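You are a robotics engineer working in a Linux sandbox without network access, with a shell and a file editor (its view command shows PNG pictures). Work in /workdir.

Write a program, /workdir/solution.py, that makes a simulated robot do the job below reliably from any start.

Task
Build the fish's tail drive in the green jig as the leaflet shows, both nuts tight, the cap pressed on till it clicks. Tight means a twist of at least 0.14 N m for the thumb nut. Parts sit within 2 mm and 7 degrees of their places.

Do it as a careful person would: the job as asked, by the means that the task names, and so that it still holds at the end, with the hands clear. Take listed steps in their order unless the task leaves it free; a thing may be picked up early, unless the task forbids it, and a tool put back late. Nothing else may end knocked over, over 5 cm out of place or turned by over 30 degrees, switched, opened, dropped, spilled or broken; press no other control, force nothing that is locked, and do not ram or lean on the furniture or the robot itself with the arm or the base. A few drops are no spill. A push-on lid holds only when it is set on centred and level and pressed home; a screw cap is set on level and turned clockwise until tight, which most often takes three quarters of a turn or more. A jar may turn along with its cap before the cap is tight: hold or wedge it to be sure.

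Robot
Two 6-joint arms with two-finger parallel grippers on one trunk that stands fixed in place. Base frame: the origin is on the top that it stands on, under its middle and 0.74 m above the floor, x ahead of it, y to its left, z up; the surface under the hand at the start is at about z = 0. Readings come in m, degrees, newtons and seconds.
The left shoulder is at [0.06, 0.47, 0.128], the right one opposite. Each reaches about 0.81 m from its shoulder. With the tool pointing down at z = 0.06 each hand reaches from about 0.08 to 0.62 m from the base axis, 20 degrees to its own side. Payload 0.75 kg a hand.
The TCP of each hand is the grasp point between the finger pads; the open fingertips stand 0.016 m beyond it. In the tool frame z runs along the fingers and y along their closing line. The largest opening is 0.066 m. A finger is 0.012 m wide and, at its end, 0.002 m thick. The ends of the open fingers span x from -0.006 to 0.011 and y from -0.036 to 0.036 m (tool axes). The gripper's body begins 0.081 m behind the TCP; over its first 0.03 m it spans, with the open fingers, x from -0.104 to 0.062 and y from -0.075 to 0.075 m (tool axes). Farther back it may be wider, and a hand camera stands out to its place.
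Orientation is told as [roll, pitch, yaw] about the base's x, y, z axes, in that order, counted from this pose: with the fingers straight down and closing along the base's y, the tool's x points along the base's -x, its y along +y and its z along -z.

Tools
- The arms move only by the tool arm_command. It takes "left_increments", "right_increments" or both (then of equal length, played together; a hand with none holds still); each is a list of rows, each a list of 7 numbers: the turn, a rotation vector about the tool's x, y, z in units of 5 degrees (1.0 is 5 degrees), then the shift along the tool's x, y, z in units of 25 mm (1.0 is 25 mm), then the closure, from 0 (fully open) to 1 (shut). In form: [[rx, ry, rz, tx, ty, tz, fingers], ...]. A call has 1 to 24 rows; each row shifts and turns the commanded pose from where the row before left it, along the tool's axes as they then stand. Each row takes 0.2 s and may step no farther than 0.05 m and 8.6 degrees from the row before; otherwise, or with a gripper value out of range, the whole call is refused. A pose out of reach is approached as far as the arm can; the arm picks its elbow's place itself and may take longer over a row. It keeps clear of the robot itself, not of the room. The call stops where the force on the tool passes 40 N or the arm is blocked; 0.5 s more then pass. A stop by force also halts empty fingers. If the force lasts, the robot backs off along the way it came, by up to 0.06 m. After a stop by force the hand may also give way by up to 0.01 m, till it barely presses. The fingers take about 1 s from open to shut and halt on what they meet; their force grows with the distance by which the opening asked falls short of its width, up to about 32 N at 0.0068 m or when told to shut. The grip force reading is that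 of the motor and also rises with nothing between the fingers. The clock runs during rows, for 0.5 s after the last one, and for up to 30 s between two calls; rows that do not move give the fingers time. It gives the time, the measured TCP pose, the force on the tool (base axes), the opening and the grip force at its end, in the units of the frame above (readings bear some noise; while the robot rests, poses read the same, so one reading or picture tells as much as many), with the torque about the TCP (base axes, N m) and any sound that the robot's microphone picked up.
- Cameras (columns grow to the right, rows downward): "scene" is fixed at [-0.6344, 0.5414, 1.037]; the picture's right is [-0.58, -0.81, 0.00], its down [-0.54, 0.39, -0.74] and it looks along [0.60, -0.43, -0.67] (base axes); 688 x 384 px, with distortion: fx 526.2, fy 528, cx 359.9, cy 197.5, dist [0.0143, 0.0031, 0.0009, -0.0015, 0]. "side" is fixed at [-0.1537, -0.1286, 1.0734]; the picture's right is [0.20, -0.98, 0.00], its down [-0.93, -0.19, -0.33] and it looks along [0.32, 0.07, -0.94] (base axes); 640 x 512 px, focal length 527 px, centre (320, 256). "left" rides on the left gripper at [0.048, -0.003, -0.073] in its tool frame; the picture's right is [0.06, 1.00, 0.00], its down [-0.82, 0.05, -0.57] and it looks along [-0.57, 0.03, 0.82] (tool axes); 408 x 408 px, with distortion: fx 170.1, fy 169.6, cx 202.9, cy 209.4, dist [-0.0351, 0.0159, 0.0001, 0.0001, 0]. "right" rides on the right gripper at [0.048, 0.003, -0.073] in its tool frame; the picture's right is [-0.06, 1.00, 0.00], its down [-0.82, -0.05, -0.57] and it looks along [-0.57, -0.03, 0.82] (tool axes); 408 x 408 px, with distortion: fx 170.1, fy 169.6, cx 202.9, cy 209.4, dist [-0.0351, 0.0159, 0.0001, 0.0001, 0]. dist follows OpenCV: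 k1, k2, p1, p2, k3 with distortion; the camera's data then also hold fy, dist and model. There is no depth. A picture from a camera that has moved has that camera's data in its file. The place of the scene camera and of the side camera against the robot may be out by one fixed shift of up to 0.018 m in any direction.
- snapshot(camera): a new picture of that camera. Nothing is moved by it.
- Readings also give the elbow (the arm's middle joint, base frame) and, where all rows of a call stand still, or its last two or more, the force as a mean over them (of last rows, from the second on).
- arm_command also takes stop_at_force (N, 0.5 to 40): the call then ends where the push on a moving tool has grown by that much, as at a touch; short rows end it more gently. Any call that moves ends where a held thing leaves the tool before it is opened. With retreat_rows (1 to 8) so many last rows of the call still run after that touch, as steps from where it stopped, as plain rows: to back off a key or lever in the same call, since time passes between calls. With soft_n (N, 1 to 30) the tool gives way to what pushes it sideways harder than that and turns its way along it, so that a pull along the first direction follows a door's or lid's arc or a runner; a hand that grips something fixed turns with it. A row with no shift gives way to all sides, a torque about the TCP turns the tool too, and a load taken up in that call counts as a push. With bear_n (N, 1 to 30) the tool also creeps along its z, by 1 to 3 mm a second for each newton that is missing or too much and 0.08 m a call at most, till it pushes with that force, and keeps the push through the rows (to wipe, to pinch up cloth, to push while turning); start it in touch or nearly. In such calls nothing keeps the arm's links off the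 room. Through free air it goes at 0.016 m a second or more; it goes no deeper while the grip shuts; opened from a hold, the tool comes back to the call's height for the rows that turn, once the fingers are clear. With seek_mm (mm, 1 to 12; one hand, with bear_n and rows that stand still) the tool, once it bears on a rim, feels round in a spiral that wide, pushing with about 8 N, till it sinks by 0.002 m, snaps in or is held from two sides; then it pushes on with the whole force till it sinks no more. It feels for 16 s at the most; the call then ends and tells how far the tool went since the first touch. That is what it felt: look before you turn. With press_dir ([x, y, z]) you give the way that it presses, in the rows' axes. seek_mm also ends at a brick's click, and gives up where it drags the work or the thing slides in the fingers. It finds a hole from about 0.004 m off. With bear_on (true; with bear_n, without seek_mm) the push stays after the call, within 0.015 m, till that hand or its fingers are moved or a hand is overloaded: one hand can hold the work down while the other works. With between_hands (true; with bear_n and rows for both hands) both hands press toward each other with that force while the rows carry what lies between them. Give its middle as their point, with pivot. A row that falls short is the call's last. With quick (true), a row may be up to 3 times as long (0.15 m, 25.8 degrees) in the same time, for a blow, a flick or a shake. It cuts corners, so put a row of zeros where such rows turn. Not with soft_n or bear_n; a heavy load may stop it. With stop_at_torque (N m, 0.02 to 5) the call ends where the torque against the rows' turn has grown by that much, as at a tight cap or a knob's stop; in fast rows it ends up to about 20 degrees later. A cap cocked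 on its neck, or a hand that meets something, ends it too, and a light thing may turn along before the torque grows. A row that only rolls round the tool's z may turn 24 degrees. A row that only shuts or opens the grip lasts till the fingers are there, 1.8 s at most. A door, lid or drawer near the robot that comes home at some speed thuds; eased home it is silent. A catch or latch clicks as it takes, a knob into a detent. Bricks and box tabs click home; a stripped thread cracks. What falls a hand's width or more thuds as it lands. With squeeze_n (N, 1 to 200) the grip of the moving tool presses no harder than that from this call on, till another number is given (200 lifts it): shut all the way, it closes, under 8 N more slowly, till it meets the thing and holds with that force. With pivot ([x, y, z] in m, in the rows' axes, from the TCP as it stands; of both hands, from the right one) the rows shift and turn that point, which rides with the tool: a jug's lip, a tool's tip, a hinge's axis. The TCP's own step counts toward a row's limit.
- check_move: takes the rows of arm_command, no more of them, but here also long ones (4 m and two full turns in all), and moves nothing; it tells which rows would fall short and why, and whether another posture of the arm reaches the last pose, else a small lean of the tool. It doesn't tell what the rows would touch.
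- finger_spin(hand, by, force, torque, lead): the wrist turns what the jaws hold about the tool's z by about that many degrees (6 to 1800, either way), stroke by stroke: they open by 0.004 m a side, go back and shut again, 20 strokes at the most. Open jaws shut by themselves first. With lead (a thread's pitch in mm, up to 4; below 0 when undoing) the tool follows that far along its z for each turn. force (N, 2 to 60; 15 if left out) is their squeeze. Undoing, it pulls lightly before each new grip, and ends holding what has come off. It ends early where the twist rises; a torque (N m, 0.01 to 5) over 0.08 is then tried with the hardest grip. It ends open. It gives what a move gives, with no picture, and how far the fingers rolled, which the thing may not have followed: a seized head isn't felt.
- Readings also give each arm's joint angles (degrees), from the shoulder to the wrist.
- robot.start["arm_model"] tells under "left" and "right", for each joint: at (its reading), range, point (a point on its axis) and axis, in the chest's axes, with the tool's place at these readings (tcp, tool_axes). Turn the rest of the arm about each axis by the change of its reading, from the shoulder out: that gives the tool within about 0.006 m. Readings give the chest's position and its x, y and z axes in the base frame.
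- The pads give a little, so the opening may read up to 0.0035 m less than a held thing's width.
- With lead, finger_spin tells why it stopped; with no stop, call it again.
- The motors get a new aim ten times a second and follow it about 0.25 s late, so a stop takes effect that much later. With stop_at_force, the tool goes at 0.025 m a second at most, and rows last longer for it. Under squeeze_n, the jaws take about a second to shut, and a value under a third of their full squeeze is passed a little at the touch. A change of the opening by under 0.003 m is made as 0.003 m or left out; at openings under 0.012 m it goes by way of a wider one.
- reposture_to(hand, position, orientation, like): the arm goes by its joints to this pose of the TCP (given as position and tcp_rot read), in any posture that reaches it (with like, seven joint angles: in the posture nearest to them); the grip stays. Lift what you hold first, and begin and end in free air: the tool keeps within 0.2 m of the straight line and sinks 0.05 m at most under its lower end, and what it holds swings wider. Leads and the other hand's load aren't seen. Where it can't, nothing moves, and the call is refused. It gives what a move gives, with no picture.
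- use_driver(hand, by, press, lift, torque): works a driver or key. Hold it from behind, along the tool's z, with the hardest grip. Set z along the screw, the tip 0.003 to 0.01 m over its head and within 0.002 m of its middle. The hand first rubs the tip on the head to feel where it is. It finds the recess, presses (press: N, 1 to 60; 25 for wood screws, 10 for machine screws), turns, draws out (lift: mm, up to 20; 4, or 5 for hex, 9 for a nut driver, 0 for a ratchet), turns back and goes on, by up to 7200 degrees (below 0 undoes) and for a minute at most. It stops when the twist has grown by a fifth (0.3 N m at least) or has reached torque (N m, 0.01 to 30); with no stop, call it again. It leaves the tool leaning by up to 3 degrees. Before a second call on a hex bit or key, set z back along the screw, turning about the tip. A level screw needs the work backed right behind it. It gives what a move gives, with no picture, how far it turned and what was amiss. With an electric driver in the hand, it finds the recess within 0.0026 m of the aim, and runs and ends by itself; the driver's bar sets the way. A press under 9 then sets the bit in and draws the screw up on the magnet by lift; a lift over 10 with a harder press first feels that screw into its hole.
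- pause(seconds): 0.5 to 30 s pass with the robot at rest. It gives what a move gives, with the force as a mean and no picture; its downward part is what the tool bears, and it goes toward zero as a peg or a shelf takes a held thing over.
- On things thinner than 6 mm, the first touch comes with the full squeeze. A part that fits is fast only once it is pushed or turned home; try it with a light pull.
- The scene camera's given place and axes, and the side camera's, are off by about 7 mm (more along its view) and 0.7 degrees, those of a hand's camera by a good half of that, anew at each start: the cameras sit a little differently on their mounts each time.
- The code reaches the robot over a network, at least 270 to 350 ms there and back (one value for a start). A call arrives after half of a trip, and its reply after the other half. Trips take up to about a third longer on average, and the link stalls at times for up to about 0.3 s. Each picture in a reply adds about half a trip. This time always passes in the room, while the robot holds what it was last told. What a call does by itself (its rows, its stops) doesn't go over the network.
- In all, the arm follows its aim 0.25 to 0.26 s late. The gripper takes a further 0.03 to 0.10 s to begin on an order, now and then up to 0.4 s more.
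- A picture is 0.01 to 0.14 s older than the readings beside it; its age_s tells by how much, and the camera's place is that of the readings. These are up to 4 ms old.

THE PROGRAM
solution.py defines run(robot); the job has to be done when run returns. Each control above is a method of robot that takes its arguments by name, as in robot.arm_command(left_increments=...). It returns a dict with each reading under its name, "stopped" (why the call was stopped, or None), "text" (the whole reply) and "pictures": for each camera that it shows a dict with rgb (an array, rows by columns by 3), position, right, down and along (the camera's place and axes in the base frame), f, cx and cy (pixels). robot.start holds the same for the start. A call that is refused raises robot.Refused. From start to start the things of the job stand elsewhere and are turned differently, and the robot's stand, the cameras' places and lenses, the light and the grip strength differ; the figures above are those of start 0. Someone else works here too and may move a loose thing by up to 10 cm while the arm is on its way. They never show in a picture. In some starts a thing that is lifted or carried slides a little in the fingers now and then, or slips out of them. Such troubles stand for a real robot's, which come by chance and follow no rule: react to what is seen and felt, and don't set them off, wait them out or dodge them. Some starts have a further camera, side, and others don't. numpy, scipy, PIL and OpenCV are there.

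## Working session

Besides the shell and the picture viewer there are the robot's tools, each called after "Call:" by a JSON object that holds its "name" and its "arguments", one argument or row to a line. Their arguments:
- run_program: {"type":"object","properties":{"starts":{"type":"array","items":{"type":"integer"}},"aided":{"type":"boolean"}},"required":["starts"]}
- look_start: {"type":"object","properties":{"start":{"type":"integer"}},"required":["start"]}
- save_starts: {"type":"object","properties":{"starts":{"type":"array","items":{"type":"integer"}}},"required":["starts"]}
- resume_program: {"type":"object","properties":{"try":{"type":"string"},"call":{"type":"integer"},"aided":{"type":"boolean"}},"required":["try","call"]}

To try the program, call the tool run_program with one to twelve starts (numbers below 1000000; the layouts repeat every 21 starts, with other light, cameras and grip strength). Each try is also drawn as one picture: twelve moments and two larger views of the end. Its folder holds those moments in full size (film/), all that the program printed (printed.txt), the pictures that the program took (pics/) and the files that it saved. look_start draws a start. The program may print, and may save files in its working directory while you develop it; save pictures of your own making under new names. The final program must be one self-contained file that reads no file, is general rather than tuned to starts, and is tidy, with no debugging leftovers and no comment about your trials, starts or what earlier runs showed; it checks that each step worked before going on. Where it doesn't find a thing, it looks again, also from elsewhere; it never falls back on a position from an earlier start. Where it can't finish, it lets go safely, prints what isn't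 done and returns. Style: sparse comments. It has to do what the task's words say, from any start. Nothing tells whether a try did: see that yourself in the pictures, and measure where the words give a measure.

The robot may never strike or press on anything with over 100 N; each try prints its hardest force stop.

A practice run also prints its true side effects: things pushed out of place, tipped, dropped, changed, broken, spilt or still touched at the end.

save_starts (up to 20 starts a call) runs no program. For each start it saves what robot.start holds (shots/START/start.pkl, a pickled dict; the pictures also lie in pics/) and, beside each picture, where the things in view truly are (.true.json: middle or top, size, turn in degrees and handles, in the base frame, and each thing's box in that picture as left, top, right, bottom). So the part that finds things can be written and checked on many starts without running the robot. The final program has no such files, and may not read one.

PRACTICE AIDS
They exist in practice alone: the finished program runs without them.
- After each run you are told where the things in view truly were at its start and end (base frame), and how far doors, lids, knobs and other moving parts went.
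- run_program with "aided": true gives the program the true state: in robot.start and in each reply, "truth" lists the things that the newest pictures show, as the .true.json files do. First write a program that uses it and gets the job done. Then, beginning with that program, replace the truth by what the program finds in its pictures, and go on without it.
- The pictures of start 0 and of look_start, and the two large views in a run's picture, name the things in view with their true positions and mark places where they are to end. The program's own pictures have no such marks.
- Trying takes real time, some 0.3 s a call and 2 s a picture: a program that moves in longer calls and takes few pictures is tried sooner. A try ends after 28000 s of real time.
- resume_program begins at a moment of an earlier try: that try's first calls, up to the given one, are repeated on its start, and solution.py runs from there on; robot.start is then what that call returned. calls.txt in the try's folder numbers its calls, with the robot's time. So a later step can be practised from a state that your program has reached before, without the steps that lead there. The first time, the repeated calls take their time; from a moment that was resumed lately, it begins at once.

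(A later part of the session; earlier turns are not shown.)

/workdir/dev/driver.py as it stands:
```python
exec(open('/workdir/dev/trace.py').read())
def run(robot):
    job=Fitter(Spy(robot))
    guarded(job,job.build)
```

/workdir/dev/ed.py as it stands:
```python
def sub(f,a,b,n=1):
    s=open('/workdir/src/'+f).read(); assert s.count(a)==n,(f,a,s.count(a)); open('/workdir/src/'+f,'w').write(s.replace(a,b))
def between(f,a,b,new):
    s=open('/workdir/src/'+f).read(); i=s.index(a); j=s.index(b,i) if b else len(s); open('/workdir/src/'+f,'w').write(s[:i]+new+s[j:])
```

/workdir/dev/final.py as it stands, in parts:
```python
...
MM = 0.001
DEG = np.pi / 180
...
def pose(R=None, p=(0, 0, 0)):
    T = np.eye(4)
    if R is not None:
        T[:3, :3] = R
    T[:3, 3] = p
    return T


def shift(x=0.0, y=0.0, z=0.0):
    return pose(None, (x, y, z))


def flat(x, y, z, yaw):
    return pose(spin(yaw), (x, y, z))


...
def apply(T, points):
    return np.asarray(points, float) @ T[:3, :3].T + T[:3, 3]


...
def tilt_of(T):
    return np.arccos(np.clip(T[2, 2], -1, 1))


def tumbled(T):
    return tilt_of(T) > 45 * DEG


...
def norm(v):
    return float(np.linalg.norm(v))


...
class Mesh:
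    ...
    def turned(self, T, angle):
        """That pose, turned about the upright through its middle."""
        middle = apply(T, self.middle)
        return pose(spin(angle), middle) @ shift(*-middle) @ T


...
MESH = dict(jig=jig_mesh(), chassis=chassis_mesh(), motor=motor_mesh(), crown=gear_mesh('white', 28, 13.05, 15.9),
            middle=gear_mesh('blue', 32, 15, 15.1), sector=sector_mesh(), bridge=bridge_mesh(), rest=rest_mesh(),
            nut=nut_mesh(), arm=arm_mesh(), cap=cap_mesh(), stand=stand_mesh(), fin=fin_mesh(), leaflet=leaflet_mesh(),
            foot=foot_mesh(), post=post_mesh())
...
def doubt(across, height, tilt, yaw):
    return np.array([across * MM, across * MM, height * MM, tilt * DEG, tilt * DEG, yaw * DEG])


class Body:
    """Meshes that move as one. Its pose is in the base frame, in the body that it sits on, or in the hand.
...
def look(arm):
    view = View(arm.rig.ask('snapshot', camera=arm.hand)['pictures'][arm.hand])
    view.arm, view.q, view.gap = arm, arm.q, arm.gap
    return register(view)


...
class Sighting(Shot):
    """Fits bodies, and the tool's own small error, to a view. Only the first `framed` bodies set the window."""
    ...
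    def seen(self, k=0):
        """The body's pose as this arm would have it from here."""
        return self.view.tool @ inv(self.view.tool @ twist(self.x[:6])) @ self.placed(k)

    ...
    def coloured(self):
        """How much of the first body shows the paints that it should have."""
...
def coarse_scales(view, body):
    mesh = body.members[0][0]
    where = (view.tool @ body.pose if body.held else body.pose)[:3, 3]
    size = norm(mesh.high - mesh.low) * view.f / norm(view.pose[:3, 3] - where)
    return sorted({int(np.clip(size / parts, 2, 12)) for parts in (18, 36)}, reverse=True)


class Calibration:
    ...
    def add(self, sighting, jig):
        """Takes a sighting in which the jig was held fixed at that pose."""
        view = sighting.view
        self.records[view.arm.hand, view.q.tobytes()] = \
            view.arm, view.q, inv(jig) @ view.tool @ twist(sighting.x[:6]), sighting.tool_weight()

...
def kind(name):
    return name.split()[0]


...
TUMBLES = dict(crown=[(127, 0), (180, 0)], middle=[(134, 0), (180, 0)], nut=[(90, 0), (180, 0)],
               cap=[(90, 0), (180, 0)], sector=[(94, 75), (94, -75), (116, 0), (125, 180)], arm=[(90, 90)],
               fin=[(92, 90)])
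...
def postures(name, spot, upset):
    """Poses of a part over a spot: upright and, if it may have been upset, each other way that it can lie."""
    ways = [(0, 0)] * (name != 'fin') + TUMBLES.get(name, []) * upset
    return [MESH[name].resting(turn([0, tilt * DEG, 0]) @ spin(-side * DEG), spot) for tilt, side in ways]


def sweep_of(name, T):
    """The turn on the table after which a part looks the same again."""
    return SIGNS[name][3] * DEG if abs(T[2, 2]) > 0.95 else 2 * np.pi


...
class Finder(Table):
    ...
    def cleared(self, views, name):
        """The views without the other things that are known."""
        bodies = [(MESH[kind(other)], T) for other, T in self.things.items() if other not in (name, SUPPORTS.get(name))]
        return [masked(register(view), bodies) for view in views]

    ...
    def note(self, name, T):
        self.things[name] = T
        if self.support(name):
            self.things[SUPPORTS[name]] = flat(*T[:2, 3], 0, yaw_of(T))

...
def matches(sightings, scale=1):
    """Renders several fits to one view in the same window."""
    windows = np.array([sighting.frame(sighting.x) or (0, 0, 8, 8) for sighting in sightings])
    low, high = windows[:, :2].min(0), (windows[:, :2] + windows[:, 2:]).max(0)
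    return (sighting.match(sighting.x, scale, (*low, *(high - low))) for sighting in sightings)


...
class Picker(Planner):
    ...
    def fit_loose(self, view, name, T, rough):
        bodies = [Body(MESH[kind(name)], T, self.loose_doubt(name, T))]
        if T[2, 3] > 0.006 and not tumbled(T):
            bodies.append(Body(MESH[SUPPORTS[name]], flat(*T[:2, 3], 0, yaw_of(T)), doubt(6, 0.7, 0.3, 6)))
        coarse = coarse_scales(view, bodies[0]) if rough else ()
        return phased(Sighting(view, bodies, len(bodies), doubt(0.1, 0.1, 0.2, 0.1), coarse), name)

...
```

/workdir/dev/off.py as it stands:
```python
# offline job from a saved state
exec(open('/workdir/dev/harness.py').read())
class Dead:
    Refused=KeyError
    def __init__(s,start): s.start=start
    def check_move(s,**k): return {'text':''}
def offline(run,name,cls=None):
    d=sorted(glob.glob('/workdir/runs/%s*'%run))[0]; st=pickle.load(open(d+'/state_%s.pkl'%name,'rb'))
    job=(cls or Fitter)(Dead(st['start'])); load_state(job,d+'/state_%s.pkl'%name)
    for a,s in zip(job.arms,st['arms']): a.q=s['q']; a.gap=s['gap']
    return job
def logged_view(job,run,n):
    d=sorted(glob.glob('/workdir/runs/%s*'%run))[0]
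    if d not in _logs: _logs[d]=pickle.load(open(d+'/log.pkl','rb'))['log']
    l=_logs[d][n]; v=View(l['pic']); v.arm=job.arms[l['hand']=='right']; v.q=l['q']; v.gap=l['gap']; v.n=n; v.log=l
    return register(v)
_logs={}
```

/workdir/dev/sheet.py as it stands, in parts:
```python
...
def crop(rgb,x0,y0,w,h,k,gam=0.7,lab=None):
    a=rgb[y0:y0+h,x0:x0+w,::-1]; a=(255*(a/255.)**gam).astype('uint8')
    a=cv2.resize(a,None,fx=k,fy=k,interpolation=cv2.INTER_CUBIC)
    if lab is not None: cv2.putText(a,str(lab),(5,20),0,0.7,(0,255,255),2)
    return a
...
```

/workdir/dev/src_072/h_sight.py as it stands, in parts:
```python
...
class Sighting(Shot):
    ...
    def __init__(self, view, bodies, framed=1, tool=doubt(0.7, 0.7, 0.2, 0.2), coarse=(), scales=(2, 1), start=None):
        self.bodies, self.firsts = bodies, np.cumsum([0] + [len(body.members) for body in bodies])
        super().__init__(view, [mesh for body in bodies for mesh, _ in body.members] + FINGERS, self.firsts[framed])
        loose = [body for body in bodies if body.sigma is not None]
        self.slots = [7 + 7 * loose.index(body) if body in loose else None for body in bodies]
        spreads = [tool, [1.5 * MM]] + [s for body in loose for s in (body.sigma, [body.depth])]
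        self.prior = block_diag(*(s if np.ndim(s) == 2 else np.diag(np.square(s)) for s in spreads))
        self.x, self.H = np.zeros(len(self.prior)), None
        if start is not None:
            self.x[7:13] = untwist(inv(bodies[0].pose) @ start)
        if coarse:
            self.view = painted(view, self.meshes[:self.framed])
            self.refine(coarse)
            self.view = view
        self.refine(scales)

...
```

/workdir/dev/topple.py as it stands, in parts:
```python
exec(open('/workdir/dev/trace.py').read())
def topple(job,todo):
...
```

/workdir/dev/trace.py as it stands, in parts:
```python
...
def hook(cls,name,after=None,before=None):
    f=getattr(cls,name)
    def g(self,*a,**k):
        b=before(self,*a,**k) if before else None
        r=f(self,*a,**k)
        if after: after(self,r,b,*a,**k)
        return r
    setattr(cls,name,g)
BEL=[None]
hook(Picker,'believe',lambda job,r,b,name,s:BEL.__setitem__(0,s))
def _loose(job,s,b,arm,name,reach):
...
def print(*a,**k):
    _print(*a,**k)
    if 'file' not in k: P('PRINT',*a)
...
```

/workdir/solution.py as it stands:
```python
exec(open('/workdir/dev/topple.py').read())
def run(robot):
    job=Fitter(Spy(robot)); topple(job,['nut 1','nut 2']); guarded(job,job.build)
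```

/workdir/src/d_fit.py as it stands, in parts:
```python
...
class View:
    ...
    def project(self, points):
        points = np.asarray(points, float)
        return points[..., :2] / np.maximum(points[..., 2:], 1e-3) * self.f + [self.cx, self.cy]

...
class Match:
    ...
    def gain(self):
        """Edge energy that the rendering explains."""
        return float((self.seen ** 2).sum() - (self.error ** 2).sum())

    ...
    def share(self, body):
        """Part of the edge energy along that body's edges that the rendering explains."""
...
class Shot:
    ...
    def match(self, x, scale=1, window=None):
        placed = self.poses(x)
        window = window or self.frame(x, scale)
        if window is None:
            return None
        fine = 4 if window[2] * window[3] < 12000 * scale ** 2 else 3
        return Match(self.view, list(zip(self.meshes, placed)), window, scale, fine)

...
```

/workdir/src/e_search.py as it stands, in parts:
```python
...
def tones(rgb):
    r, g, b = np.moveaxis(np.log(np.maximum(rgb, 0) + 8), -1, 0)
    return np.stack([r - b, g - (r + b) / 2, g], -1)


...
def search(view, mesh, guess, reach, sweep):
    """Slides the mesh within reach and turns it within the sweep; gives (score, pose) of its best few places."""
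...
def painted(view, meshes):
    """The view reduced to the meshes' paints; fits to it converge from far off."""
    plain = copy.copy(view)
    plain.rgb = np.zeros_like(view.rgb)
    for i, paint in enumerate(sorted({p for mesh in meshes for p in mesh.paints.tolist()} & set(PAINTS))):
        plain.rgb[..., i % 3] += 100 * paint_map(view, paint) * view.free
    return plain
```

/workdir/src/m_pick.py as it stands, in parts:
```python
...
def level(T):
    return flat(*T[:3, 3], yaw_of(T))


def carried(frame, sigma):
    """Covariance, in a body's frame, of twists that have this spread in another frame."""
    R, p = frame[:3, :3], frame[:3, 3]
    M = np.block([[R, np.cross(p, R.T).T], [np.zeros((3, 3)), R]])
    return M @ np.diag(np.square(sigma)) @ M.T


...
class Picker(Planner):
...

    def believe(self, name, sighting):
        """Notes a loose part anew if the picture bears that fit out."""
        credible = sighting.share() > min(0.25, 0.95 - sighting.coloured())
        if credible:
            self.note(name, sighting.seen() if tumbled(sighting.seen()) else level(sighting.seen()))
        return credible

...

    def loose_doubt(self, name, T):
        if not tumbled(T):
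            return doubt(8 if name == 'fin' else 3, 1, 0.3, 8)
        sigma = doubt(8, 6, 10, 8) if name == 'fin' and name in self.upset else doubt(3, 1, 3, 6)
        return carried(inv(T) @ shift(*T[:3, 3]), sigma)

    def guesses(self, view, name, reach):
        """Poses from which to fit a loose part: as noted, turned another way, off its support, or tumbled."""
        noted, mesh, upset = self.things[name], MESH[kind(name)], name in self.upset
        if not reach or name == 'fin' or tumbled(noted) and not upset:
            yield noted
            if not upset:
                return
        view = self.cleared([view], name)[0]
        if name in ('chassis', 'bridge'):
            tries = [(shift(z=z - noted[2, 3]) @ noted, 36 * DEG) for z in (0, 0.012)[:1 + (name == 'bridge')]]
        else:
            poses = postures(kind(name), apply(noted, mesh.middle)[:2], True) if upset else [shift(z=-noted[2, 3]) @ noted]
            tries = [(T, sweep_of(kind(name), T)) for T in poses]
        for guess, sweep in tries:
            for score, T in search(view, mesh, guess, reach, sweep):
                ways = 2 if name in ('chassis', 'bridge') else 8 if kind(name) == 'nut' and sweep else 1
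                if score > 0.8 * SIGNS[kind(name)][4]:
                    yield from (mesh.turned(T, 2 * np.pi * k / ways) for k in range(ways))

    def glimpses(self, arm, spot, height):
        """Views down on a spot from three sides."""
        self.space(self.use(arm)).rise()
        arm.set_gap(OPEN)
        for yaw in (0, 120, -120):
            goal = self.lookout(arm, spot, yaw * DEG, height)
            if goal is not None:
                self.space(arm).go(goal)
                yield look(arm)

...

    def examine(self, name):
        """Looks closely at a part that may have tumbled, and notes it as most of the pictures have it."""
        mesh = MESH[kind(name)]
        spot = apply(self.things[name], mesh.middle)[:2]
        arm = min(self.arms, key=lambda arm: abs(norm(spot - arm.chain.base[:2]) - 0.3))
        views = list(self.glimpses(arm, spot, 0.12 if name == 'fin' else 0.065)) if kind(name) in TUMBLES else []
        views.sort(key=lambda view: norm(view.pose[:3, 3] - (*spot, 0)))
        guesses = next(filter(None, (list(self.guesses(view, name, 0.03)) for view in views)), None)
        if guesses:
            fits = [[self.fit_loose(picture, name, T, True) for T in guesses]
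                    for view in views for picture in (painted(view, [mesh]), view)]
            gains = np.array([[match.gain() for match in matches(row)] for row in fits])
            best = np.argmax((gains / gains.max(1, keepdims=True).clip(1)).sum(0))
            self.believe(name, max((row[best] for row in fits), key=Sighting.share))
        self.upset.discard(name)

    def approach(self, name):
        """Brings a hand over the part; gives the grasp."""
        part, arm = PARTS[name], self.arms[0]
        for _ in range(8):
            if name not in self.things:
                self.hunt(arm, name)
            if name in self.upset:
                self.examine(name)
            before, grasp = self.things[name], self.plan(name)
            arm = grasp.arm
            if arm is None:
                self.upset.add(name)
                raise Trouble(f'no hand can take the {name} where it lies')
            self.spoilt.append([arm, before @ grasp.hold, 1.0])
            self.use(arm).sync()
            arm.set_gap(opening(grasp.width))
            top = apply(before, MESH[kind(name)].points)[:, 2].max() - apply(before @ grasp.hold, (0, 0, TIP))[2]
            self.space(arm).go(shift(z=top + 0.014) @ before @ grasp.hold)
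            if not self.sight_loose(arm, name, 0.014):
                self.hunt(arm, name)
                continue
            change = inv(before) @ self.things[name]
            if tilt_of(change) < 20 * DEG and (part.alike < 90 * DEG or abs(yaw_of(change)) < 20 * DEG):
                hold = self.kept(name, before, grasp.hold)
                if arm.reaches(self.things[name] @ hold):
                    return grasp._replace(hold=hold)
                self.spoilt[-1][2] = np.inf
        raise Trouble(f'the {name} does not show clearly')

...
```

```bash
cd /workdir; for r in 074_start304 074_start308; do echo $r; grep -E "EXAMINED|TOPPLE|BERTH|held nut|PRINT|beside pic|CHECK fin|NOT SEEN" runs/$r/trace.txt | cut -c1-215; done
```

```text
074_start304
[407]  held nut 1 pic 66 share 0.77 change [-0.   0.1  0.   0.1  0.5 -0.1 -0.2] gap 19.7 TRUTH [ 146. -178.] yaw 49 tilt 1 z [24. 40.]
[409] TOPPLE nut 1 [ 62.3 233.4  14.3] yaw -79.2 tilt 70.6
[417] PRINT toppled; trying again
[446] PRINT the nut 1 fell beside its seat; trying again
[461]  EXAMINED nut 1 pic 79 share 0.57 [ 69.9 219.   13.6] yaw -91.4 tilt 172.9 TRUTH [ 65. 219.] yaw 19 tilt 90 z [-4. 23.] cpu 7
[478]  held nut 1 pic 85 share 0.13 change [-0.3  0.  -0.2  0.2 -0.6 -0.8 -3.6] gap 21.9 TRUTH [ 64. 219.] yaw 19 tilt 90 z [20. 47.]
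[481]   BERTH [ 66.8 176.6  14.8] yaw -127.8 tilt 107.3 cpu 0
[488] PRINT the nut 1 has to be taken anew; trying again
[533]  EXAMINED nut 1 pic 88 share 0.82 [ 73.9 171.3  14.8] yaw 86.9 tilt 176.0 TRUTH [ 70. 170.] yaw -174 tilt 180 z [ 0. 16.] cpu 7
[549]  held nut 1 pic 91 share 0.88 change [-0.3  0.2 -0.2 -0.5  0.5  0.2 -2.9] gap 18.9 TRUTH [ 69. 171.] yaw -172 tilt 180 z [24. 40.]
[552]   BERTH [ 66.8 176.8  13.8] yaw -126.9 tilt 103.1 cpu 0
[560] PRINT the nut 1 has to be taken anew; trying again
[605]  EXAMINED nut 1 pic 94 share 0.64 [ 70.4 177.8   8.3] yaw -125.6 tilt 90.0 TRUTH [ 62. 169.] yaw -36 tilt 90 z [-4. 23.] cpu 7
[626]  held nut 1 pic 99 share 0.68 change [ 0.2 -0.   0.   0.  -8.3 -0.8 -3.2] gap 18.4 TRUTH [ 62. 168.] yaw -34 tilt 90 z [20. 47.]
[626]   BERTH [359.3  29.1   3.8] yaw -68.8 tilt 30.5 cpu 0
[633] PRINT the nut 1 has to be taken anew; trying again
[649]  EXAMINED nut 1 pic 102 share 0.75 [361.6  21.2   7.2] yaw -68.0 tilt 91.2 TRUTH [362.  15.] yaw 22 tilt 90 z [-4. 23.] cpu 8
[668]  held nut 1 pic 106 share 0.23 change [-0.3  0.3  0.3  0.  -0.2  2.4 -3.6] gap 18.4 TRUTH [362.  14.] yaw 19 tilt 90 z [18. 45.]
[668]   BERTH [249.8  24.5   4.7] yaw 106.8 tilt 38.6 cpu 1
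[676] PRINT the nut 1 has to be taken anew; trying again
[690]  EXAMINED nut 1 pic 109 share 0.67 [247.3  32.4   9. ] yaw 100.3 tilt 88.7 TRUTH [243.  39.] yaw -168 tilt 90 z [-4. 23.] cpu 6
[705]  held nut 1 pic 112 share 0.76 change [-0.8  0.   0.   0.1  1.3 -1.9 -3.1] gap 18.6 TRUTH [244.  40.] yaw -167 tilt 90 z [19. 47.]
[705]   BERTH [359.7  28.    2.7] yaw -68.6 tilt 21.0 cpu 0
[713] PRINT the nut 1 has to be taken anew; trying again
[729]  EXAMINED nut 1 pic 115 share 0.87 [358.   31.1   0.2] yaw 3.9 tilt 0.0 TRUTH [355.  31.] yaw -23 tilt 0 z [ 0. 16.] cpu 8
[744]  held nut 1 pic 119 share 0.72 change [ 0.  -0.1  0.1  0.5  0.1  1.2  0.6] gap 19.7 TRUTH [355.  30.] yaw -23 tilt 0 z [22. 39.]
[919]  held nut 2 pic 127 share 0.77 change [ 0.1 -0.6 -0.  -0.2  0.   0.3 -1.2] gap 18.6 TRUTH [  35. -342.] yaw -177 tilt 0 z [25. 41.]
[921] TOPPLE nut 2 [267.1 -71.4  14.2] yaw -165.4 tilt 69.8
[928] PRINT toppled; trying again
[934] PRINT the nut 2 fell beside its seat; trying again
[947]  EXAMINED nut 2 pic 130 share 0.70 [264.7 -78.8   8.3] yaw -169.5 tilt 94.3 TRUTH [254. -81.] yaw 101 tilt 90 z [-4. 23.] cpu 6
[964]  held nut 2 pic 136 share 0.40 change [-0.2 -0.2  0.  -0.2 -0.   2.4 -0.5] gap 18.6 TRUTH [254. -82.] yaw 101 tilt 90 z [19. 47.]
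[964]   BERTH [ 303.5 -116.3    4. ] yaw 0.3 tilt 32.4 cpu 0
[972] PRINT the nut 2 has to be taken anew; trying again
[986]  EXAMINED nut 2 pic 138 share 0.94 [ 298.8 -116.3    0.8] yaw -0.8 tilt 0.0 TRUTH [ 296. -117.] yaw -136 tilt 0 z [ 0. 16.] cpu 6
[999]  held nut 2 pic 142 share 0.69 change [-0.1 -0.6 -0.2 -0.7  0.5 -0.5  0.2] gap 19.7 TRUTH [ 296. -118.] yaw -135 tilt 0 z [23. 39.]
[1240]  beside pic 166 shares [0.53 0.83 0.73 0.91] col 0.90 tool [ 0.5 -0.7  0.4 -0.1 -0.2 -0.3] from [-0.5 -1.1 22.   0.  -1.1  1.3] to [-1.5 -1.1 22.6 -0.   0.5  1.3] TRUE h 24 tilt 0
[1246]  beside pic 168 shares [0.56 0.81 0.75 0.56] col 0.89 tool [ 0.3 -0.7  0.7 -0.  -0.3 -0.2] from [ 0.4  0.4  4.4  0.  -0.5 -0.2] to [-0.1  0.4  4.7  0.   0.3 -0.2] TRUE h 7 tilt 0
[1249]  beside pic 170 shares [0.54 0.8  0.77 0.59] col 0.89 tool [ 0.4 -0.7  0.6 -0.1 -0.3 -0.2] from [-0.3  1.6  0.3  0.4 -0.3 -0.4] to [-0.3  1.6  1.   0.5  0.2 -0.4] TRUE h 3 tilt 0
[1258]  CHECK fin 0.0 TRUTH [165. -34.] yaw 1 tilt 0 z [ 55. 220.]
074_start308
[339]  held nut 1 pic 67 share 0.69 change [ 0.1  0.  -0.   0.4  0.1  0.   0.9] gap 18.4 TRUTH [63. 74.] yaw 81 tilt 1 z [24. 41.]
[341] TOPPLE nut 1 [211.6 323.5  14.3] yaw -134.2 tilt 70.4
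[348] PRINT toppled; trying again
[354] PRINT the nut 1 fell beside its seat; trying again
[368]  EXAMINED nut 1 pic 71 share 0.60 [212.9 307.9  13.9] yaw 167.6 tilt 174.2 TRUTH [208. 306.] yaw -44 tilt 90 z [-4. 23.] cpu 6
[384]  held nut 1 pic 75 share 0.08 change [ 0.3 -0.4  0.1 -0.8 -0.5 -0.1 -1.5] gap 18.6 TRUTH [207. 305.] yaw -25 tilt 91 z [20. 47.]
[384]   BERTH [310.6 232.   13.8] yaw -161.0 tilt 102.8 cpu 0
[391] PRINT the nut 1 has to be taken anew; trying again
[406]  EXAMINED nut 1 pic 76 share 0.83 [311.6 230.5  15.7] yaw 20.9 tilt 179.4 TRUTH [307. 230.] yaw 57 tilt 180 z [ 0. 16.] cpu 7
[427]  held nut 1 pic 84 share 0.73 change [-0.9 -1.   0.1 -0.8  0.8 -0.2 -3. ] gap 19.8 TRUTH [310. 233.] yaw 58 tilt 180 z [22. 38.]
[427]   BERTH [310.8 231.4  14. ] yaw -165.9 tilt 103.3 cpu 0
[435] PRINT the nut 1 has to be taken anew; trying again
[450]  EXAMINED nut 1 pic 86 share 0.74 [317.4 230.2   8.5] yaw -162.2 tilt 92.7 TRUTH [306. 226.] yaw 108 tilt 90 z [-4. 23.] cpu 6
[464]  held nut 1 pic 90 share 0.31 change [ 0.   0.  -0.   0.1 -0.2  0.6 -0.2] gap 18.4 TRUTH [306. 226.] yaw 108 tilt 90 z [20. 48.]
[464]   BERTH [305.6 230.1   2.2] yaw -165.3 tilt 17.2 cpu 0
[471] PRINT the nut 1 has to be taken anew; trying again
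[486]  EXAMINED nut 1 pic 92 share 0.85 [309.8 231.2   0. ] yaw 0.7 tilt 0.0 TRUTH [306. 230.] yaw 61 tilt 0 z [ 0. 16.] cpu 6
[499]  held nut 1 pic 96 share 0.70 change [-0.   0.2 -0.1  0.1 -0.   1.  -0.4] gap 19.6 TRUTH [307. 229.] yaw 61 tilt 0 z [23. 39.]
[705]  held nut 2 pic 104 share 0.85 change [-0.2 -0.1  0.1 -0.4  0.7 -1.  -1. ] gap 19.6 TRUTH [ -19. -309.] yaw -3 tilt 0 z [25. 41.]
[710] TOPPLE nut 2 [  23.1 -116.1   14.1] yaw -25.3 tilt 69.1
[717] PRINT toppled; trying again
[723] PRINT the nut 2 fell beside its seat; trying again
[738]  EXAMINED nut 2 pic 107 share 0.57 [  27.8 -113.6    9.8] yaw -23.6 tilt 95.4 TRUTH [  33. -118.] yaw 62 tilt 90 z [-4. 23.] cpu 7
[758]  held nut 2 pic 114 share 0.08 change [-0.   0.   0.   0.1 -0.3  4.5 -1.6] gap 18.4 TRUTH [  32. -118.] yaw 64 tilt 90 z [20. 47.]
[758]   BERTH [ 303.5 -116.2    3.9] yaw 3.0 tilt 31.8 cpu 0
[765] PRINT the nut 2 has to be taken anew; trying again
[780]  EXAMINED nut 2 pic 116 share 0.82 [ 301.8 -115.5   -0.1] yaw 0.6 tilt 0.0 TRUTH [ 298. -116.] yaw 135 tilt 0 z [ 0. 16.] cpu 7
[795]  held nut 2 pic 121 share 0.72 change [-0.3 -0.4 -0.3 -0.4  0.4 -0.6 -0.2] gap 18.4 TRUTH [ 298. -116.] yaw 135 tilt 1 z [23. 40.]
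[1016]  loose fin NOT SEEN pic 142 TRUTH [ 282. -386.] yaw 111 tilt 0 z [ 12. 177.]
[1016] PRINT the fin is not between the fingers; trying again
[1028]  EXAMINED fin pic 143 share 0.79 [ 287.  -385.9    9.6] yaw 111.0 tilt 0.0 TRUTH [ 282. -386.] yaw 111 tilt 0 z [ 12. 177.] cpu 7
[1047]  beside pic 149 shares [0.49 0.84 0.75 0.83] col 0.90 tool [ 2.   0.5  0.5  0.  -0.5 -0.1] from [ 0.1 -0.1 21.5  0.1 -0.6 -0.5] to [ 0.7 -0.1 23.4  0.1 -1.  -0.5] TRUE h 25 tilt 1
[1055]  beside pic 151 shares [0.53 0.83 0.75 0.67] col 0.89 tool [ 1.6  0.9  0.9  0.1 -0.4 -0.1] from [-1.2 -0.6  4.4 -0.4  0.1 -0.3] to [-0.7 -0.6  4.1 -0.4  0.1 -0.3] TRUE h 6 tilt 1
[1058]  beside pic 153 shares [0.5  0.84 0.76 0.79] col 0.89 tool [ 1.4  1.   1.1  0.2 -0.4 -0.1] from [-0.1 -1.1 -1.  -0.1 -0.2 -0. ] to [ 0.6 -1.1 -1.2 -0.1 -0.5 -0. ] TRUE h 1 tilt 0
[1068]  CHECK fin 0.0 TRUTH [165. -85.] yaw 181 tilt 0 z [ 55. 220.]
```

```bash
cd /workdir; export OMP_NUM_THREADS=1 OPENBLAS_NUM_THREADS=1; cat > dev/n5.py <<'E'
exec(open('/workdir/dev/off.py').read())
mesh=MESH['nut']; tiles=[]
for RUN,ns,spot in (('074_start304',(77,78,79),(67,219)),('074_start308',(69,70,71),(211,306))):
    job=offline(RUN,'bridge'); name='nut 1'; job.things[name]=shift(*np.array(spot)*MM); job.upset.add(name)
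    views=[logged_view(job,RUN,n) for n in ns]
    views.sort(key=lambda view: norm(view.pose[:3, 3] - (*np.array(spot)*MM, 0)))
    guesses=list(job.guesses(views[0],name,0.03))
    print([(round(tilt_of(T)/DEG),round(np.arctan2(T[1,2],T[0,2])/DEG)) for T in guesses])
    fits = [[job.fit_loose(picture, name, T, True) for T in guesses] for view in views for picture in (painted(view, [mesh]), view)]
    gains = np.array([[match.gain() for match in matches(row)] for row in fits])
    g=gains/gains.max(1,keepdims=True); np.set_printoptions(linewidth=200,precision=2); print(g); print(g.sum(0))
    for v in views:
        u,w=v.project(apply(inv(v.pose),(*np.array(spot)*MM,0.01))).astype(int)
        tiles.append(np.vstack([crop(v.rgb.clip(0,255),u-25,w-25,50,50,4,0.7,v.n),crop(painted(v,[mesh]).rgb*2,u-25,w-25,50,50,4,1,v.n)]))
cv2.imwrite('/workdir/v/a.jpg',np.hstack(tiles))
E
python dev/n5.py
```

```text
[(0, 0), (90, -60), (90, -15), (90, 30), (90, 75), (90, 120), (90, 165), (90, -150), (90, -105), (90, 42), (90, 87), (90, 132), (90, 177), (90, -138), (90, -93), (90, -48), (90, -3), (180, 0)]
[[0.6  1.   0.34 0.57 0.44 0.4  0.38 0.49 0.37 0.55 0.45 0.4  0.27 0.41 0.36 0.5  0.26 0.89]
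 [0.6  0.75 0.36 0.34 0.4  0.49 0.35 0.19 0.26 0.36 0.45 0.49 0.38 0.21 0.6  0.36 0.33 1.  ]
 [ nan  nan  nan  nan  nan  nan  nan  nan  nan  nan  nan  nan  nan  nan  nan  nan  nan  nan]
 [0.99 0.98 0.98 0.98 0.98 0.98 0.99 1.   1.   0.98 0.98 0.98 1.   1.   1.   0.99 0.98 1.  ]
 [ nan  nan  nan  nan  nan  nan  nan  nan  nan  nan  nan  nan  nan  nan  nan  nan  nan  nan]
 [ nan  nan  nan  nan  nan  nan  nan  nan  nan  nan  nan  nan  nan  nan  nan  nan  nan  nan]]
[nan nan nan nan nan nan nan nan nan nan nan nan nan nan nan nan nan nan]/workdir/dev/n5.py:11: RuntimeWarning: invalid value encountered in divide
  g=gains/gains.max(1,keepdims=True); np.set_printoptions(linewidth=200,precision=2); print(g); print(g.sum(0))
Traceback (most recent call last):
  File "/workdir/dev/n5.py", line 14, in <module>
    tiles.append(np.vstack([crop(v.rgb.clip(0,255),u-25,w-25,50,50,4,0.7,v.n),crop(painted(v,[mesh]).rgb*2,u-25,w-25,50,50,4,1,v.n)]))
                            ~~~~^^^^^^^^^^^^^^^^^^^^^^^^^^^^^^^^^^^^^^^^^^^^^
  File "/workdir/dev/sheet.py", line 8, in crop
    a=cv2.resize(a,None,fx=k,fy=k,interpolation=cv2.INTER_CUBIC)
cv2.error: OpenCV(4.12.0) /io/opencv/modules/imgproc/src/resize.cpp:4208: error: (-215:Assertion failed) !ssize.empty() in function 'resize'
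```

View /workdir/v/a.jpg

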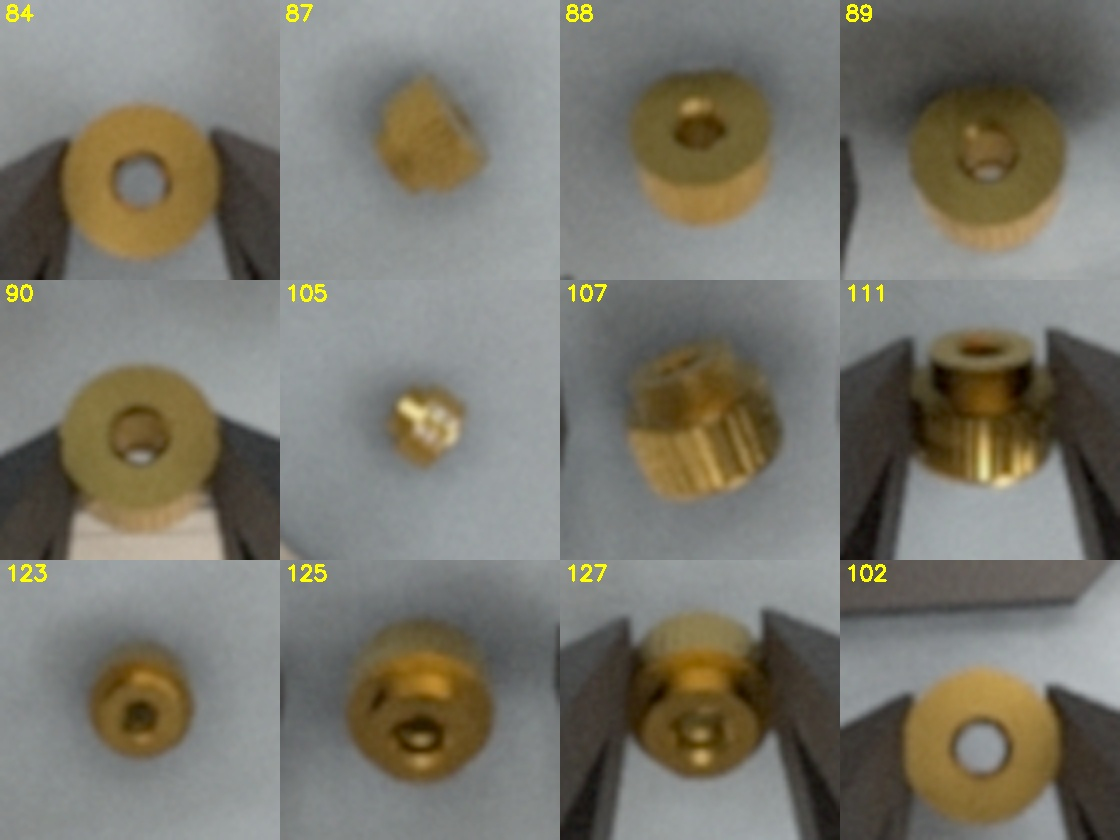

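```bash
cd /workdir; export OMP_NUM_THREADS=1 OPENBLAS_NUM_THREADS=1; python - <<'E'
exec(open('dev/ed.py').read())
between('m_pick.py',"    def loose_doubt","    def glimpses",'''    def loose_doubt(self, name, T):
        if not tumbled(T):
            return doubt(8 if name == 'fin' else 3, 1, 0.3, 8)
        sigma = doubt(3, 1, 3, 6)
        if name in self.upset:
            sigma = doubt(8, 6, 10, 8) if name == 'fin' else doubt(3, 0.7, 1.5, 12)
        return carried(inv(T) @ shift(*T[:3, 3]), sigma)

    def guesses(self, view, name, reach):
        """Poses from which to fit a loose part: as noted, turned another way, off its support, or tumbled."""
        noted, mesh, upset = self.things[name], MESH[kind(name)], name in self.upset
        if not reach or name == 'fin' or tumbled(noted) and not upset:
            yield noted
            if not upset:
                return
        view, long = self.cleared([view], name)[0], name in ('chassis', 'bridge')
        grounded = shift(z=-noted[2, 3]) @ noted
        if long:
            poses = [grounded] + [shift(z=0.012) @ grounded] * (name == 'bridge')
        else:
            poses = postures(kind(name), apply(noted, mesh.middle)[:2], True) if upset else [grounded]
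        for guess in poses:
            sweep = 36 * DEG if long else sweep_of(kind(name), guess)
            # Colour alone does not tell which way a nut lies.
            ways = 8 if kind(name) == 'nut' and sweep else 1
            for angle in np.arange(ways) * 2 * np.pi / ways:
                for score, T in search(view, mesh, mesh.turned(guess, angle), reach, sweep * (ways == 1)):
                    if score > 0.8 * SIGNS[kind(name)][4]:
                        yield from [T] + [T @ flat(0, 0, 0, np.pi)] * long

''')
s=open('dev/n5.py').read()
s=s.replace("(77,78,79)","(79,80,81)").replace("(69,70,71)","(71,72,73)")
open('dev/n5.py','w').write(s)
E
python dev/n5.py
```

```text
[(0, 0), (90, 0), (90, 45), (90, 90), (90, 135), (90, 180), (90, -135), (90, -90), (90, -45), (180, 0)]
[[0.71 0.3  0.63 0.5  0.47 0.3  0.5  0.8  0.58 1.  ]
 [0.61 0.34 0.36 0.44 0.51 0.17 0.21 0.77 0.36 1.  ]
 [0.34 0.75 0.69 0.51 0.48 0.44 0.71 1.   0.94 0.86]
 [0.4  0.53 0.48 0.45 0.32 0.52 0.71 0.44 0.2  1.  ]
 [0.54 0.5  0.45 0.58 0.37 0.69 0.41 1.   0.39 0.69]
 [0.69 0.52 0.43 0.44 0.35 0.55 0.25 1.   0.37 0.87]]
[3.3  2.93 3.04 2.91 2.51 2.67 2.78 5.01 2.83 5.42]
[(0, 0), (90, 0), (90, 45), (90, 90), (90, 135), (90, 180), (90, -135), (90, -90), (90, -45), (180, 0)]
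[[0.43 0.39 0.52 0.38 0.38 0.38 1.   0.38 0.34 0.71]
 [0.74 0.39 0.66 0.28 0.3  0.43 0.67 0.71 1.   0.74]
 [0.77 0.45 0.27 0.3  0.7  0.48 0.86 0.41 0.67 1.  ]
 [0.64 0.15 0.37 0.23 0.33 0.28 0.27 0.3  0.23 1.  ]
 [0.94 0.41 0.53 0.27 0.77 0.28 0.72 0.58 0.59 1.  ]
 [0.53 0.36 0.44 0.07 0.38 0.27 0.69 0.21 0.48 1.  ]]
[4.04 2.14 2.78 1.53 2.87 2.11 4.22 2.59 3.32 5.45]
```

View /workdir/v/a.jpg

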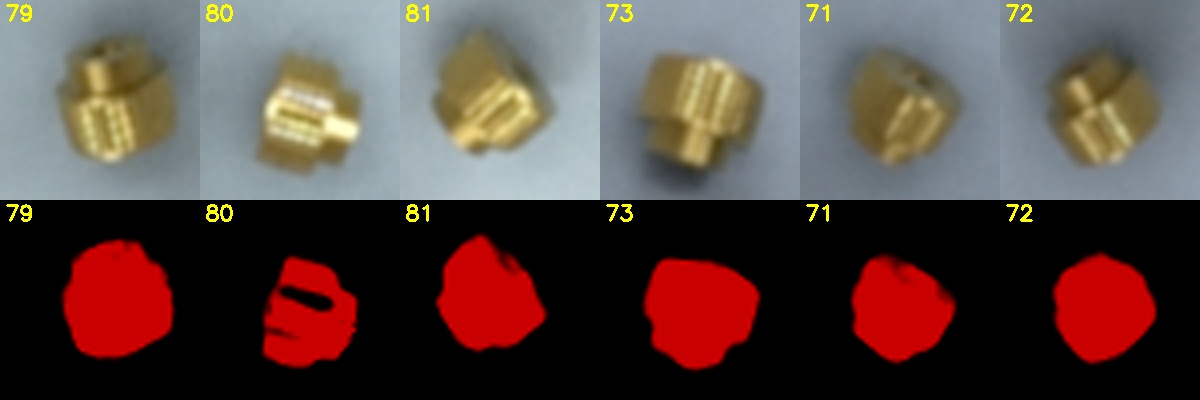

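```bash
cd /workdir; export OMP_NUM_THREADS=1 OPENBLAS_NUM_THREADS=1; cat > dev/n6.py <<'E'
exec(open('/workdir/dev/off.py').read())
mesh=MESH['nut']; np.set_printoptions(linewidth=200,precision=2)
sets=[('074_start304',(79,80,81),(67,219),'ly -71'),('074_start308',(71,72,73),(211,306),'ly -134'),('074_start304',(88,89,90),(73,171),'dn'),('074_start304',(94,95,96),(65,171),'ly -126'),('074_start304',(115,116,117),(358,31),'up'),('074_start308',(92,93,94),(309,231),'up'),('074_start308',(76,77,78),(311,230),'dn'),('074_start308',(107,108,109),(36,-117),'ly -28')]
def chroma(v):
    c=copy.copy(v); t=tones(v.photo)-v.table; c.rgb=np.zeros_like(v.rgb); c.rgb[...,0]=100*np.clip(t[...,0],0,0.9); return c
for RUN,ns,spot,what in sets:
    job=offline(RUN,'bridge'); name='nut 1'; job.things[name]=shift(*np.array(spot)*MM); job.upset.add(name)
    views=[logged_view(job,RUN,n) for n in ns]
    views.sort(key=lambda view: norm(view.pose[:3, 3] - (*np.array(spot)*MM, 0)))
    guesses=list(job.guesses(views[0],name,0.03)); print(RUN,what,len(guesses))
    def f(p,T,depth,co):
        b=Body(mesh,T,job.loose_doubt(name,T),depth=depth*MM)
        return Sighting(p,[b],1,doubt(.1,.1,.2,.1),coarse_scales(p,b) if co else (),(2,1) if co else (3,2,1))
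    for tag,mk,depth,co in (('rgb',lambda v:v,1.2,1),('paint12',lambda v:painted(v,[mesh]),12,0),('chroma1',chroma,1.2,0),('chroma6',chroma,6,0)):
        fits=[[f(p,T,depth,co) for T in guesses] for p in map(mk,views)]
        gains = np.array([[match.gain() for match in matches(row)] for row in fits])
        g=(gains/gains.max(1,keepdims=True).clip(1)).sum(0); print('  %8s'%tag,g,np.argmax(g),'sh %.2f'%fits[0][np.argmax(g)].share())
E
python dev/n6.py
```

```text
074_start304 ly -71 10
       rgb [1.7  1.39 1.27 1.33 1.19 1.24 1.17 2.21 0.93 2.87] 9 sh 0.23
   paint12 [2.3  1.17 1.59 1.4  1.22 1.62 1.32 3.   2.11 2.2 ] 7 sh 0.74
   chroma1 [1.74 1.25 1.72 1.41 1.2  1.56 1.37 3.   1.41 2.1 ] 7 sh 0.79
   chroma6 [2.22 1.23 1.81 1.44 1.21 1.68 1.35 3.   1.61 2.15] 7 sh 0.80
074_start308 ly -134 10
       rgb [1.91 0.9  1.46 0.59 1.01 0.98 1.63 1.22 1.71 2.74] 9 sh 0.17
   paint12 [2.44 1.25 1.47 1.18 1.77 1.16 2.7  1.44 1.68 2.53] 6 sh 0.64
   chroma1 [2.   1.29 1.25 1.08 1.8  1.1  3.   1.24 1.61 2.21] 6 sh 0.72
   chroma6 [2.01 1.38 1.47 1.13 1.8  1.1  3.   1.28 1.62 2.2 ] 6 sh 0.72
074_start304 dn 10
       rgb [2.2  0.59 0.46 0.49 0.36 0.49 0.53 0.75 0.53 3.  ] 9 sh 0.85
   paint12 [2.75 0.98 0.83 1.02 1.   0.95 0.9  0.77 0.73 3.  ] 9 sh 0.68
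   chroma1 [2.94 0.97 0.84 1.31 1.31 1.15 0.86 0.94 0.99 3.  ] 9 sh 0.76
   chroma6 [2.95 1.01 0.86 1.35 1.35 1.17 0.91 0.98 1.04 3.  ] 9 sh 0.76
074_start304 ly -126 10
       rgb [1.07 0.89 1.47 0.94 0.64 1.12 3.   1.   1.01 1.48] 6 sh 0.49
   paint12 [1.26 1.06 1.71 1.1  1.49 1.11 3.   0.91 0.9  1.53] 6 sh 0.62
   chroma1 [1.43 1.12 1.82 1.18 1.53 1.09 3.   0.99 0.95 1.71] 6 sh 0.85
   chroma6 [1.44 1.09 1.86 1.32 1.51 1.13 3.   1.01 0.96 1.84] 6 sh 0.85
074_start304 up 10
       rgb [3.   0.44 0.75 0.72 0.68 0.35 0.6  0.87 0.6  1.65] 0 sh 0.67
   paint12 [2.99 0.75 1.8  1.49 1.79 0.76 1.34 2.07 1.15 2.99] 0 sh 0.71
   chroma1 [2.88 0.74 1.6  1.45 1.7  0.77 1.38 1.84 1.1  2.95] 9 sh 0.83
   chroma6 [2.88 0.74 1.6  1.44 1.69 0.73 1.27 1.84 1.06 2.95] 9 sh 0.83
074_start308 up 10
       rgb [3.   0.93 0.96 0.9  0.87 0.98 0.95 1.4  1.28 1.54] 0 sh 0.77
   paint12 [2.82 1.54 1.63 1.84 1.38 1.98 1.7  1.65 2.18 2.08] 0 sh 0.68
   chroma1 [3.   1.56 1.57 1.65 1.58 1.7  1.64 1.51 1.98 1.29] 0 sh 0.90
   chroma6 [3.   1.59 1.58 1.66 1.55 1.72 1.63 1.57 1.99 1.89] 0 sh 0.91
074_start308 dn 10
       rgb [2.28 1.22 1.01 1.14 1.03 1.16 1.29 1.23 1.37 3.  ] 9 sh 0.52
   paint12 [3.   1.83 1.7  1.98 1.33 1.78 1.69 1.31 2.01 2.81] 0 sh 0.81
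   chroma1 [2.84 1.62 1.61 1.66 1.59 1.86 1.83 1.33 1.77 3.  ] 9 sh 0.88
   chroma6 [2.81 1.75 1.77 1.82 1.7  2.01 1.76 1.51 1.94 3.  ] 9 sh 0.88
074_start308 ly -28 10
       rgb [1.96 1.73 1.13 0.84 0.95 0.97 0.87 0.71 2.59 2.03] 8 sh 0.50
   paint12 [2.3  2.1  1.17 1.77 1.27 1.23 1.56 1.2  2.96 2.17] 8 sh 0.69
   chroma1 [1.92 1.43 0.85 1.46 1.31 1.11 1.51 1.01 3.   2.08] 8 sh 0.78
   chroma6 [2.05 1.37 0.9  1.62 1.28 1.12 1.55 1.   3.   1.93] 8 sh 0.80
```

```bash
cd /workdir; export OMP_NUM_THREADS=1 OPENBLAS_NUM_THREADS=1; python - <<'E'
exec(open('dev/ed.py').read())
open('src/e_search.py','a').write('''

def dulled(view):
    """The view reduced to the warmth of its colours, in which the side of a nut does not glitter."""
    plain = copy.copy(view)
    plain.rgb = np.zeros_like(view.rgb)
    plain.rgb[..., 0] = 100 * (tones(view.photo) - view.table)[..., 0].clip(0, 0.9)
    return plain
''')
between('m_pick.py',"    def believe(self","    def loose_doubt",'''    def believe(self, name, view, guesses, rough):
        """Notes a loose part anew by the best fit from these poses; tells whether the picture bears that out."""
        if kind(name) == 'nut' and any(map(tumbled, guesses)):
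            view = dulled(view)
        best = guesses and likeliest([self.fit_loose(view, name, T, rough) for T in guesses])
        if not best or best.share() < min(0.25, 0.95 - best.coloured()):
            return False
        self.note(name, best.seen() if tumbled(best.seen()) else level(best.seen()))
        return True

    def sight_loose(self, arm, name, reach):
        """Looks at a part that lies near its noted place; tells whether it is there."""
        view = look(arm)
        return self.believe(name, view, list(self.guesses(view, name, reach)), reach > 0)

''')
between('m_pick.py',"    def examine(self","    def approach",'''    def favourites(self, name, views, guesses, part):
        """Those poses of a loose part that explain at least that part of what the best one does in the views."""
        gains = np.array([[match.gain() for match in matches([self.fit_loose(view, name, T, True) for T in guesses])]
                          for view in views]).clip(1)
        votes = (gains / gains.max(1, keepdims=True)).sum(0)
        return [T for T, vote in zip(guesses, votes) if vote >= part * votes.max()]

    def examine(self, name):
        """Looks closely at a part that may have tumbled, and notes how it lies."""
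        spot = apply(self.things[name], MESH[kind(name)].middle)[:2]
        arm = min(self.arms, key=lambda arm: abs(norm(spot - arm.chain.base[:2]) - 0.3))
        views = list(self.glimpses(arm, spot, 0.12 if name == 'fin' else 0.065)) if kind(name) in TUMBLES else []
        for view in sorted(views, key=lambda view: norm(view.pose[:3, 3] - (*spot, 0))):
            guesses = list(self.guesses(view, name, 0.03))
            if guesses and kind(name) == 'nut':
                guesses = self.favourites(name, map(dulled, views), guesses, 0.9)
            if guesses and self.believe(name, view, self.favourites(name, views, guesses, 1), True):
                break
        self.upset.discard(name)

''')
s=open('dev/trace.py').read()
s=s.replace("hook(Picker,'believe',lambda job,r,b,name,s:BEL.__setitem__(0,s))","""_likeliest=likeliest
def likeliest(*a):
    BEL[0]=_likeliest(*a); return BEL[0]""")
open('dev/trace.py','w').write(s)
E
cat > dev/n7.py <<'E'
exec(open('/workdir/dev/off.py').read())
import time
sets=[('074_start304',(79,80,81),(67,219),'ly -71'),('074_start308',(71,72,73),(211,306),'ly -134'),('074_start304',(88,89,90),(73,171),'dn'),('074_start304',(94,95,96),(65,171),'ly -126'),('074_start304',(115,116,117),(358,31),'up'),('074_start308',(92,93,94),(309,231),'up'),('074_start308',(76,77,78),(311,230),'dn'),('074_start308',(107,108,109),(36,-117),'ly -28'),
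('072_start283',(105,106),(342,-206),'ly 96'),('072_start283',(123,),(258,-90),'dn'),('072_start283',(100,),(36,-341),'up'),('072_start287',(87,),(60,135),'ly -36'),('072_start287',(115,119),(66,221),'ly -77'),('072_start287',(132,135),(243,321),'ly -155'),('072_start287',(139,),(312,230),'up')]
for RUN,ns,spot,what in sets:
    job=offline(RUN,'bridge'); name='nut 1'; job.things[name]=shift(*np.array(spot)*MM); job.upset.add(name); job.things.pop('nut 2')
    job.glimpses=lambda *a:[logged_view(job,RUN,n) for n in ns]; t=time.time()
    job.examine(name); T=job.things[name]
    print(RUN,what,'->',round(tilt_of(T)/DEG),round(np.arctan2(T[1,2],T[0,2])/DEG),np.round(T[:3,3]*1e3,1),'%.0fs'%(time.time()-t))
E
python dev/lint.py | tail -3; python dev/n7.py
```

```text
unknown attrs {'astype', 'cost'}
never used ['force']
long lines [337, 753, 1246, 1309, 1729, 1951, 1974, 1978, 2250, 2522] lines 2814
074_start304 ly -71 -> 91 -72 [ 66.7 228.4   9.3] 3s
074_start308 ly -134 -> 179 71 [212.4 306.7  15.3] 3s
074_start304 dn -> 177 -90 [ 73.7 173.2  16.7] 3s
074_start304 ly -126 -> 93 -127 [ 71.2 177.9  10.2] 3s
074_start304 up -> 0 0 [358.   30.8  -0.1] 3s
074_start308 up -> 0 0 [310.2 229.6  -0.1] 3s
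074_start308 dn -> 178 -129 [311.  231.9  16.6] 3s
074_start308 ly -28 -> 90 -29 [  28.9 -114.2    9.9] 2s
072_start283 ly 96 -> 178 57 [ 342.1 -201.8   15.8] 2s
072_start283 dn -> 176 43 [257.9 -90.6  14.7] 1s
072_start283 up -> 178 -174 [  36.7 -341.2   17.3] 1s
072_start287 ly -36 -> 89 -35 [ 55.  139.7   9.6] 1s
072_start287 ly -77 -> 90 -77 [ 65.4 230.7   9.8] 2s
072_start287 ly -155 -> 92 -155 [251.3 324.6  10.7] 2s
072_start287 up -> 0 0 [312.2 229.9   0.2] 1s
```

```bash
cd /workdir; export OMP_NUM_THREADS=1 OPENBLAS_NUM_THREADS=1; python - <<'E'
exec(open('dev/ed.py').read())
sub('h_sight.py',"""        if coarse:
            self.view = painted(view, self.meshes[:self.framed])
""","""        if coarse:
            self.view = painted(view, self.meshes[:self.framed]) if view.rgb is view.photo else view
""")
E
python dev/n7.py
```

```text
074_start304 ly -71 -> 91 -71 [ 66.6 228.4   9.4] 2s
074_start308 ly -134 -> 92 -133 [218.3 313.    9.3] 2s
074_start304 dn -> 178 -86 [ 73.7 173.2  16.7] 3s
074_start304 ly -126 -> 93 -127 [ 71.2 177.9  10.2] 3s
074_start304 up -> 0 0 [358.   30.8  -0.1] 3s
074_start308 up -> 0 0 [310.2 229.6  -0.1] 2s
074_start308 dn -> 177 -131 [311.  231.9  16.6] 3s
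074_start308 ly -28 -> 90 -28 [  28.9 -114.2    9.9] 2s
072_start283 ly 96 -> 178 62 [ 342.2 -201.5   15.8] 1s
072_start283 dn -> 176 44 [258.  -90.6  14.7] 1s
072_start283 up -> 179 -174 [  36.7 -341.2   17.3] 1s
072_start287 ly -36 -> 89 -35 [ 55.1 139.7   9.5] 1s
072_start287 ly -77 -> 90 -78 [ 65.6 230.8   9.9] 1s
072_start287 ly -155 -> 92 -155 [251.3 324.6  10.7] 2s
072_start287 up -> 0 0 [312.2 229.9   0.2] 1s
```

```bash
cd /workdir; cp dev/driver.py solution.py; cp -r src dev/src_075; cat dev/stat.py | head -40
```

```text
import sys,glob,re,collections
rows=collections.defaultdict(list)
for pat in sys.argv[1:]:
  for d in sorted(glob.glob('/workdir/runs/%s*'%pat)):
    try: L=open(d+'/trace.txt').read().split('\n')
    except: continue
    cur=None; s=''
    def flush():
        if cur: rows[cur].append(s)
    for l in L:
        m=re.search(r'==== (\w+) ?(.*?) t=',l)
        if m: flush(); cur=m.group(2) if m.group(1)=='install' else None; s=''
        for k,c in (('OFFER','o'),('SEEK','S'),('WIGGLE','w'),('NOT ENTERED','x'),('NOT LOWERED','X'),('EASE','E'),('PUT BACK','P'),('HUNT ','H'),('SLID','~'),('PRINT','!'),('MOVED','?')):
            if k in l and not (c=='?' and s.endswith('?')): s+=c
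    flush()
for k,v in rows.items(): print(k.ljust(8),' '.join(v))
```

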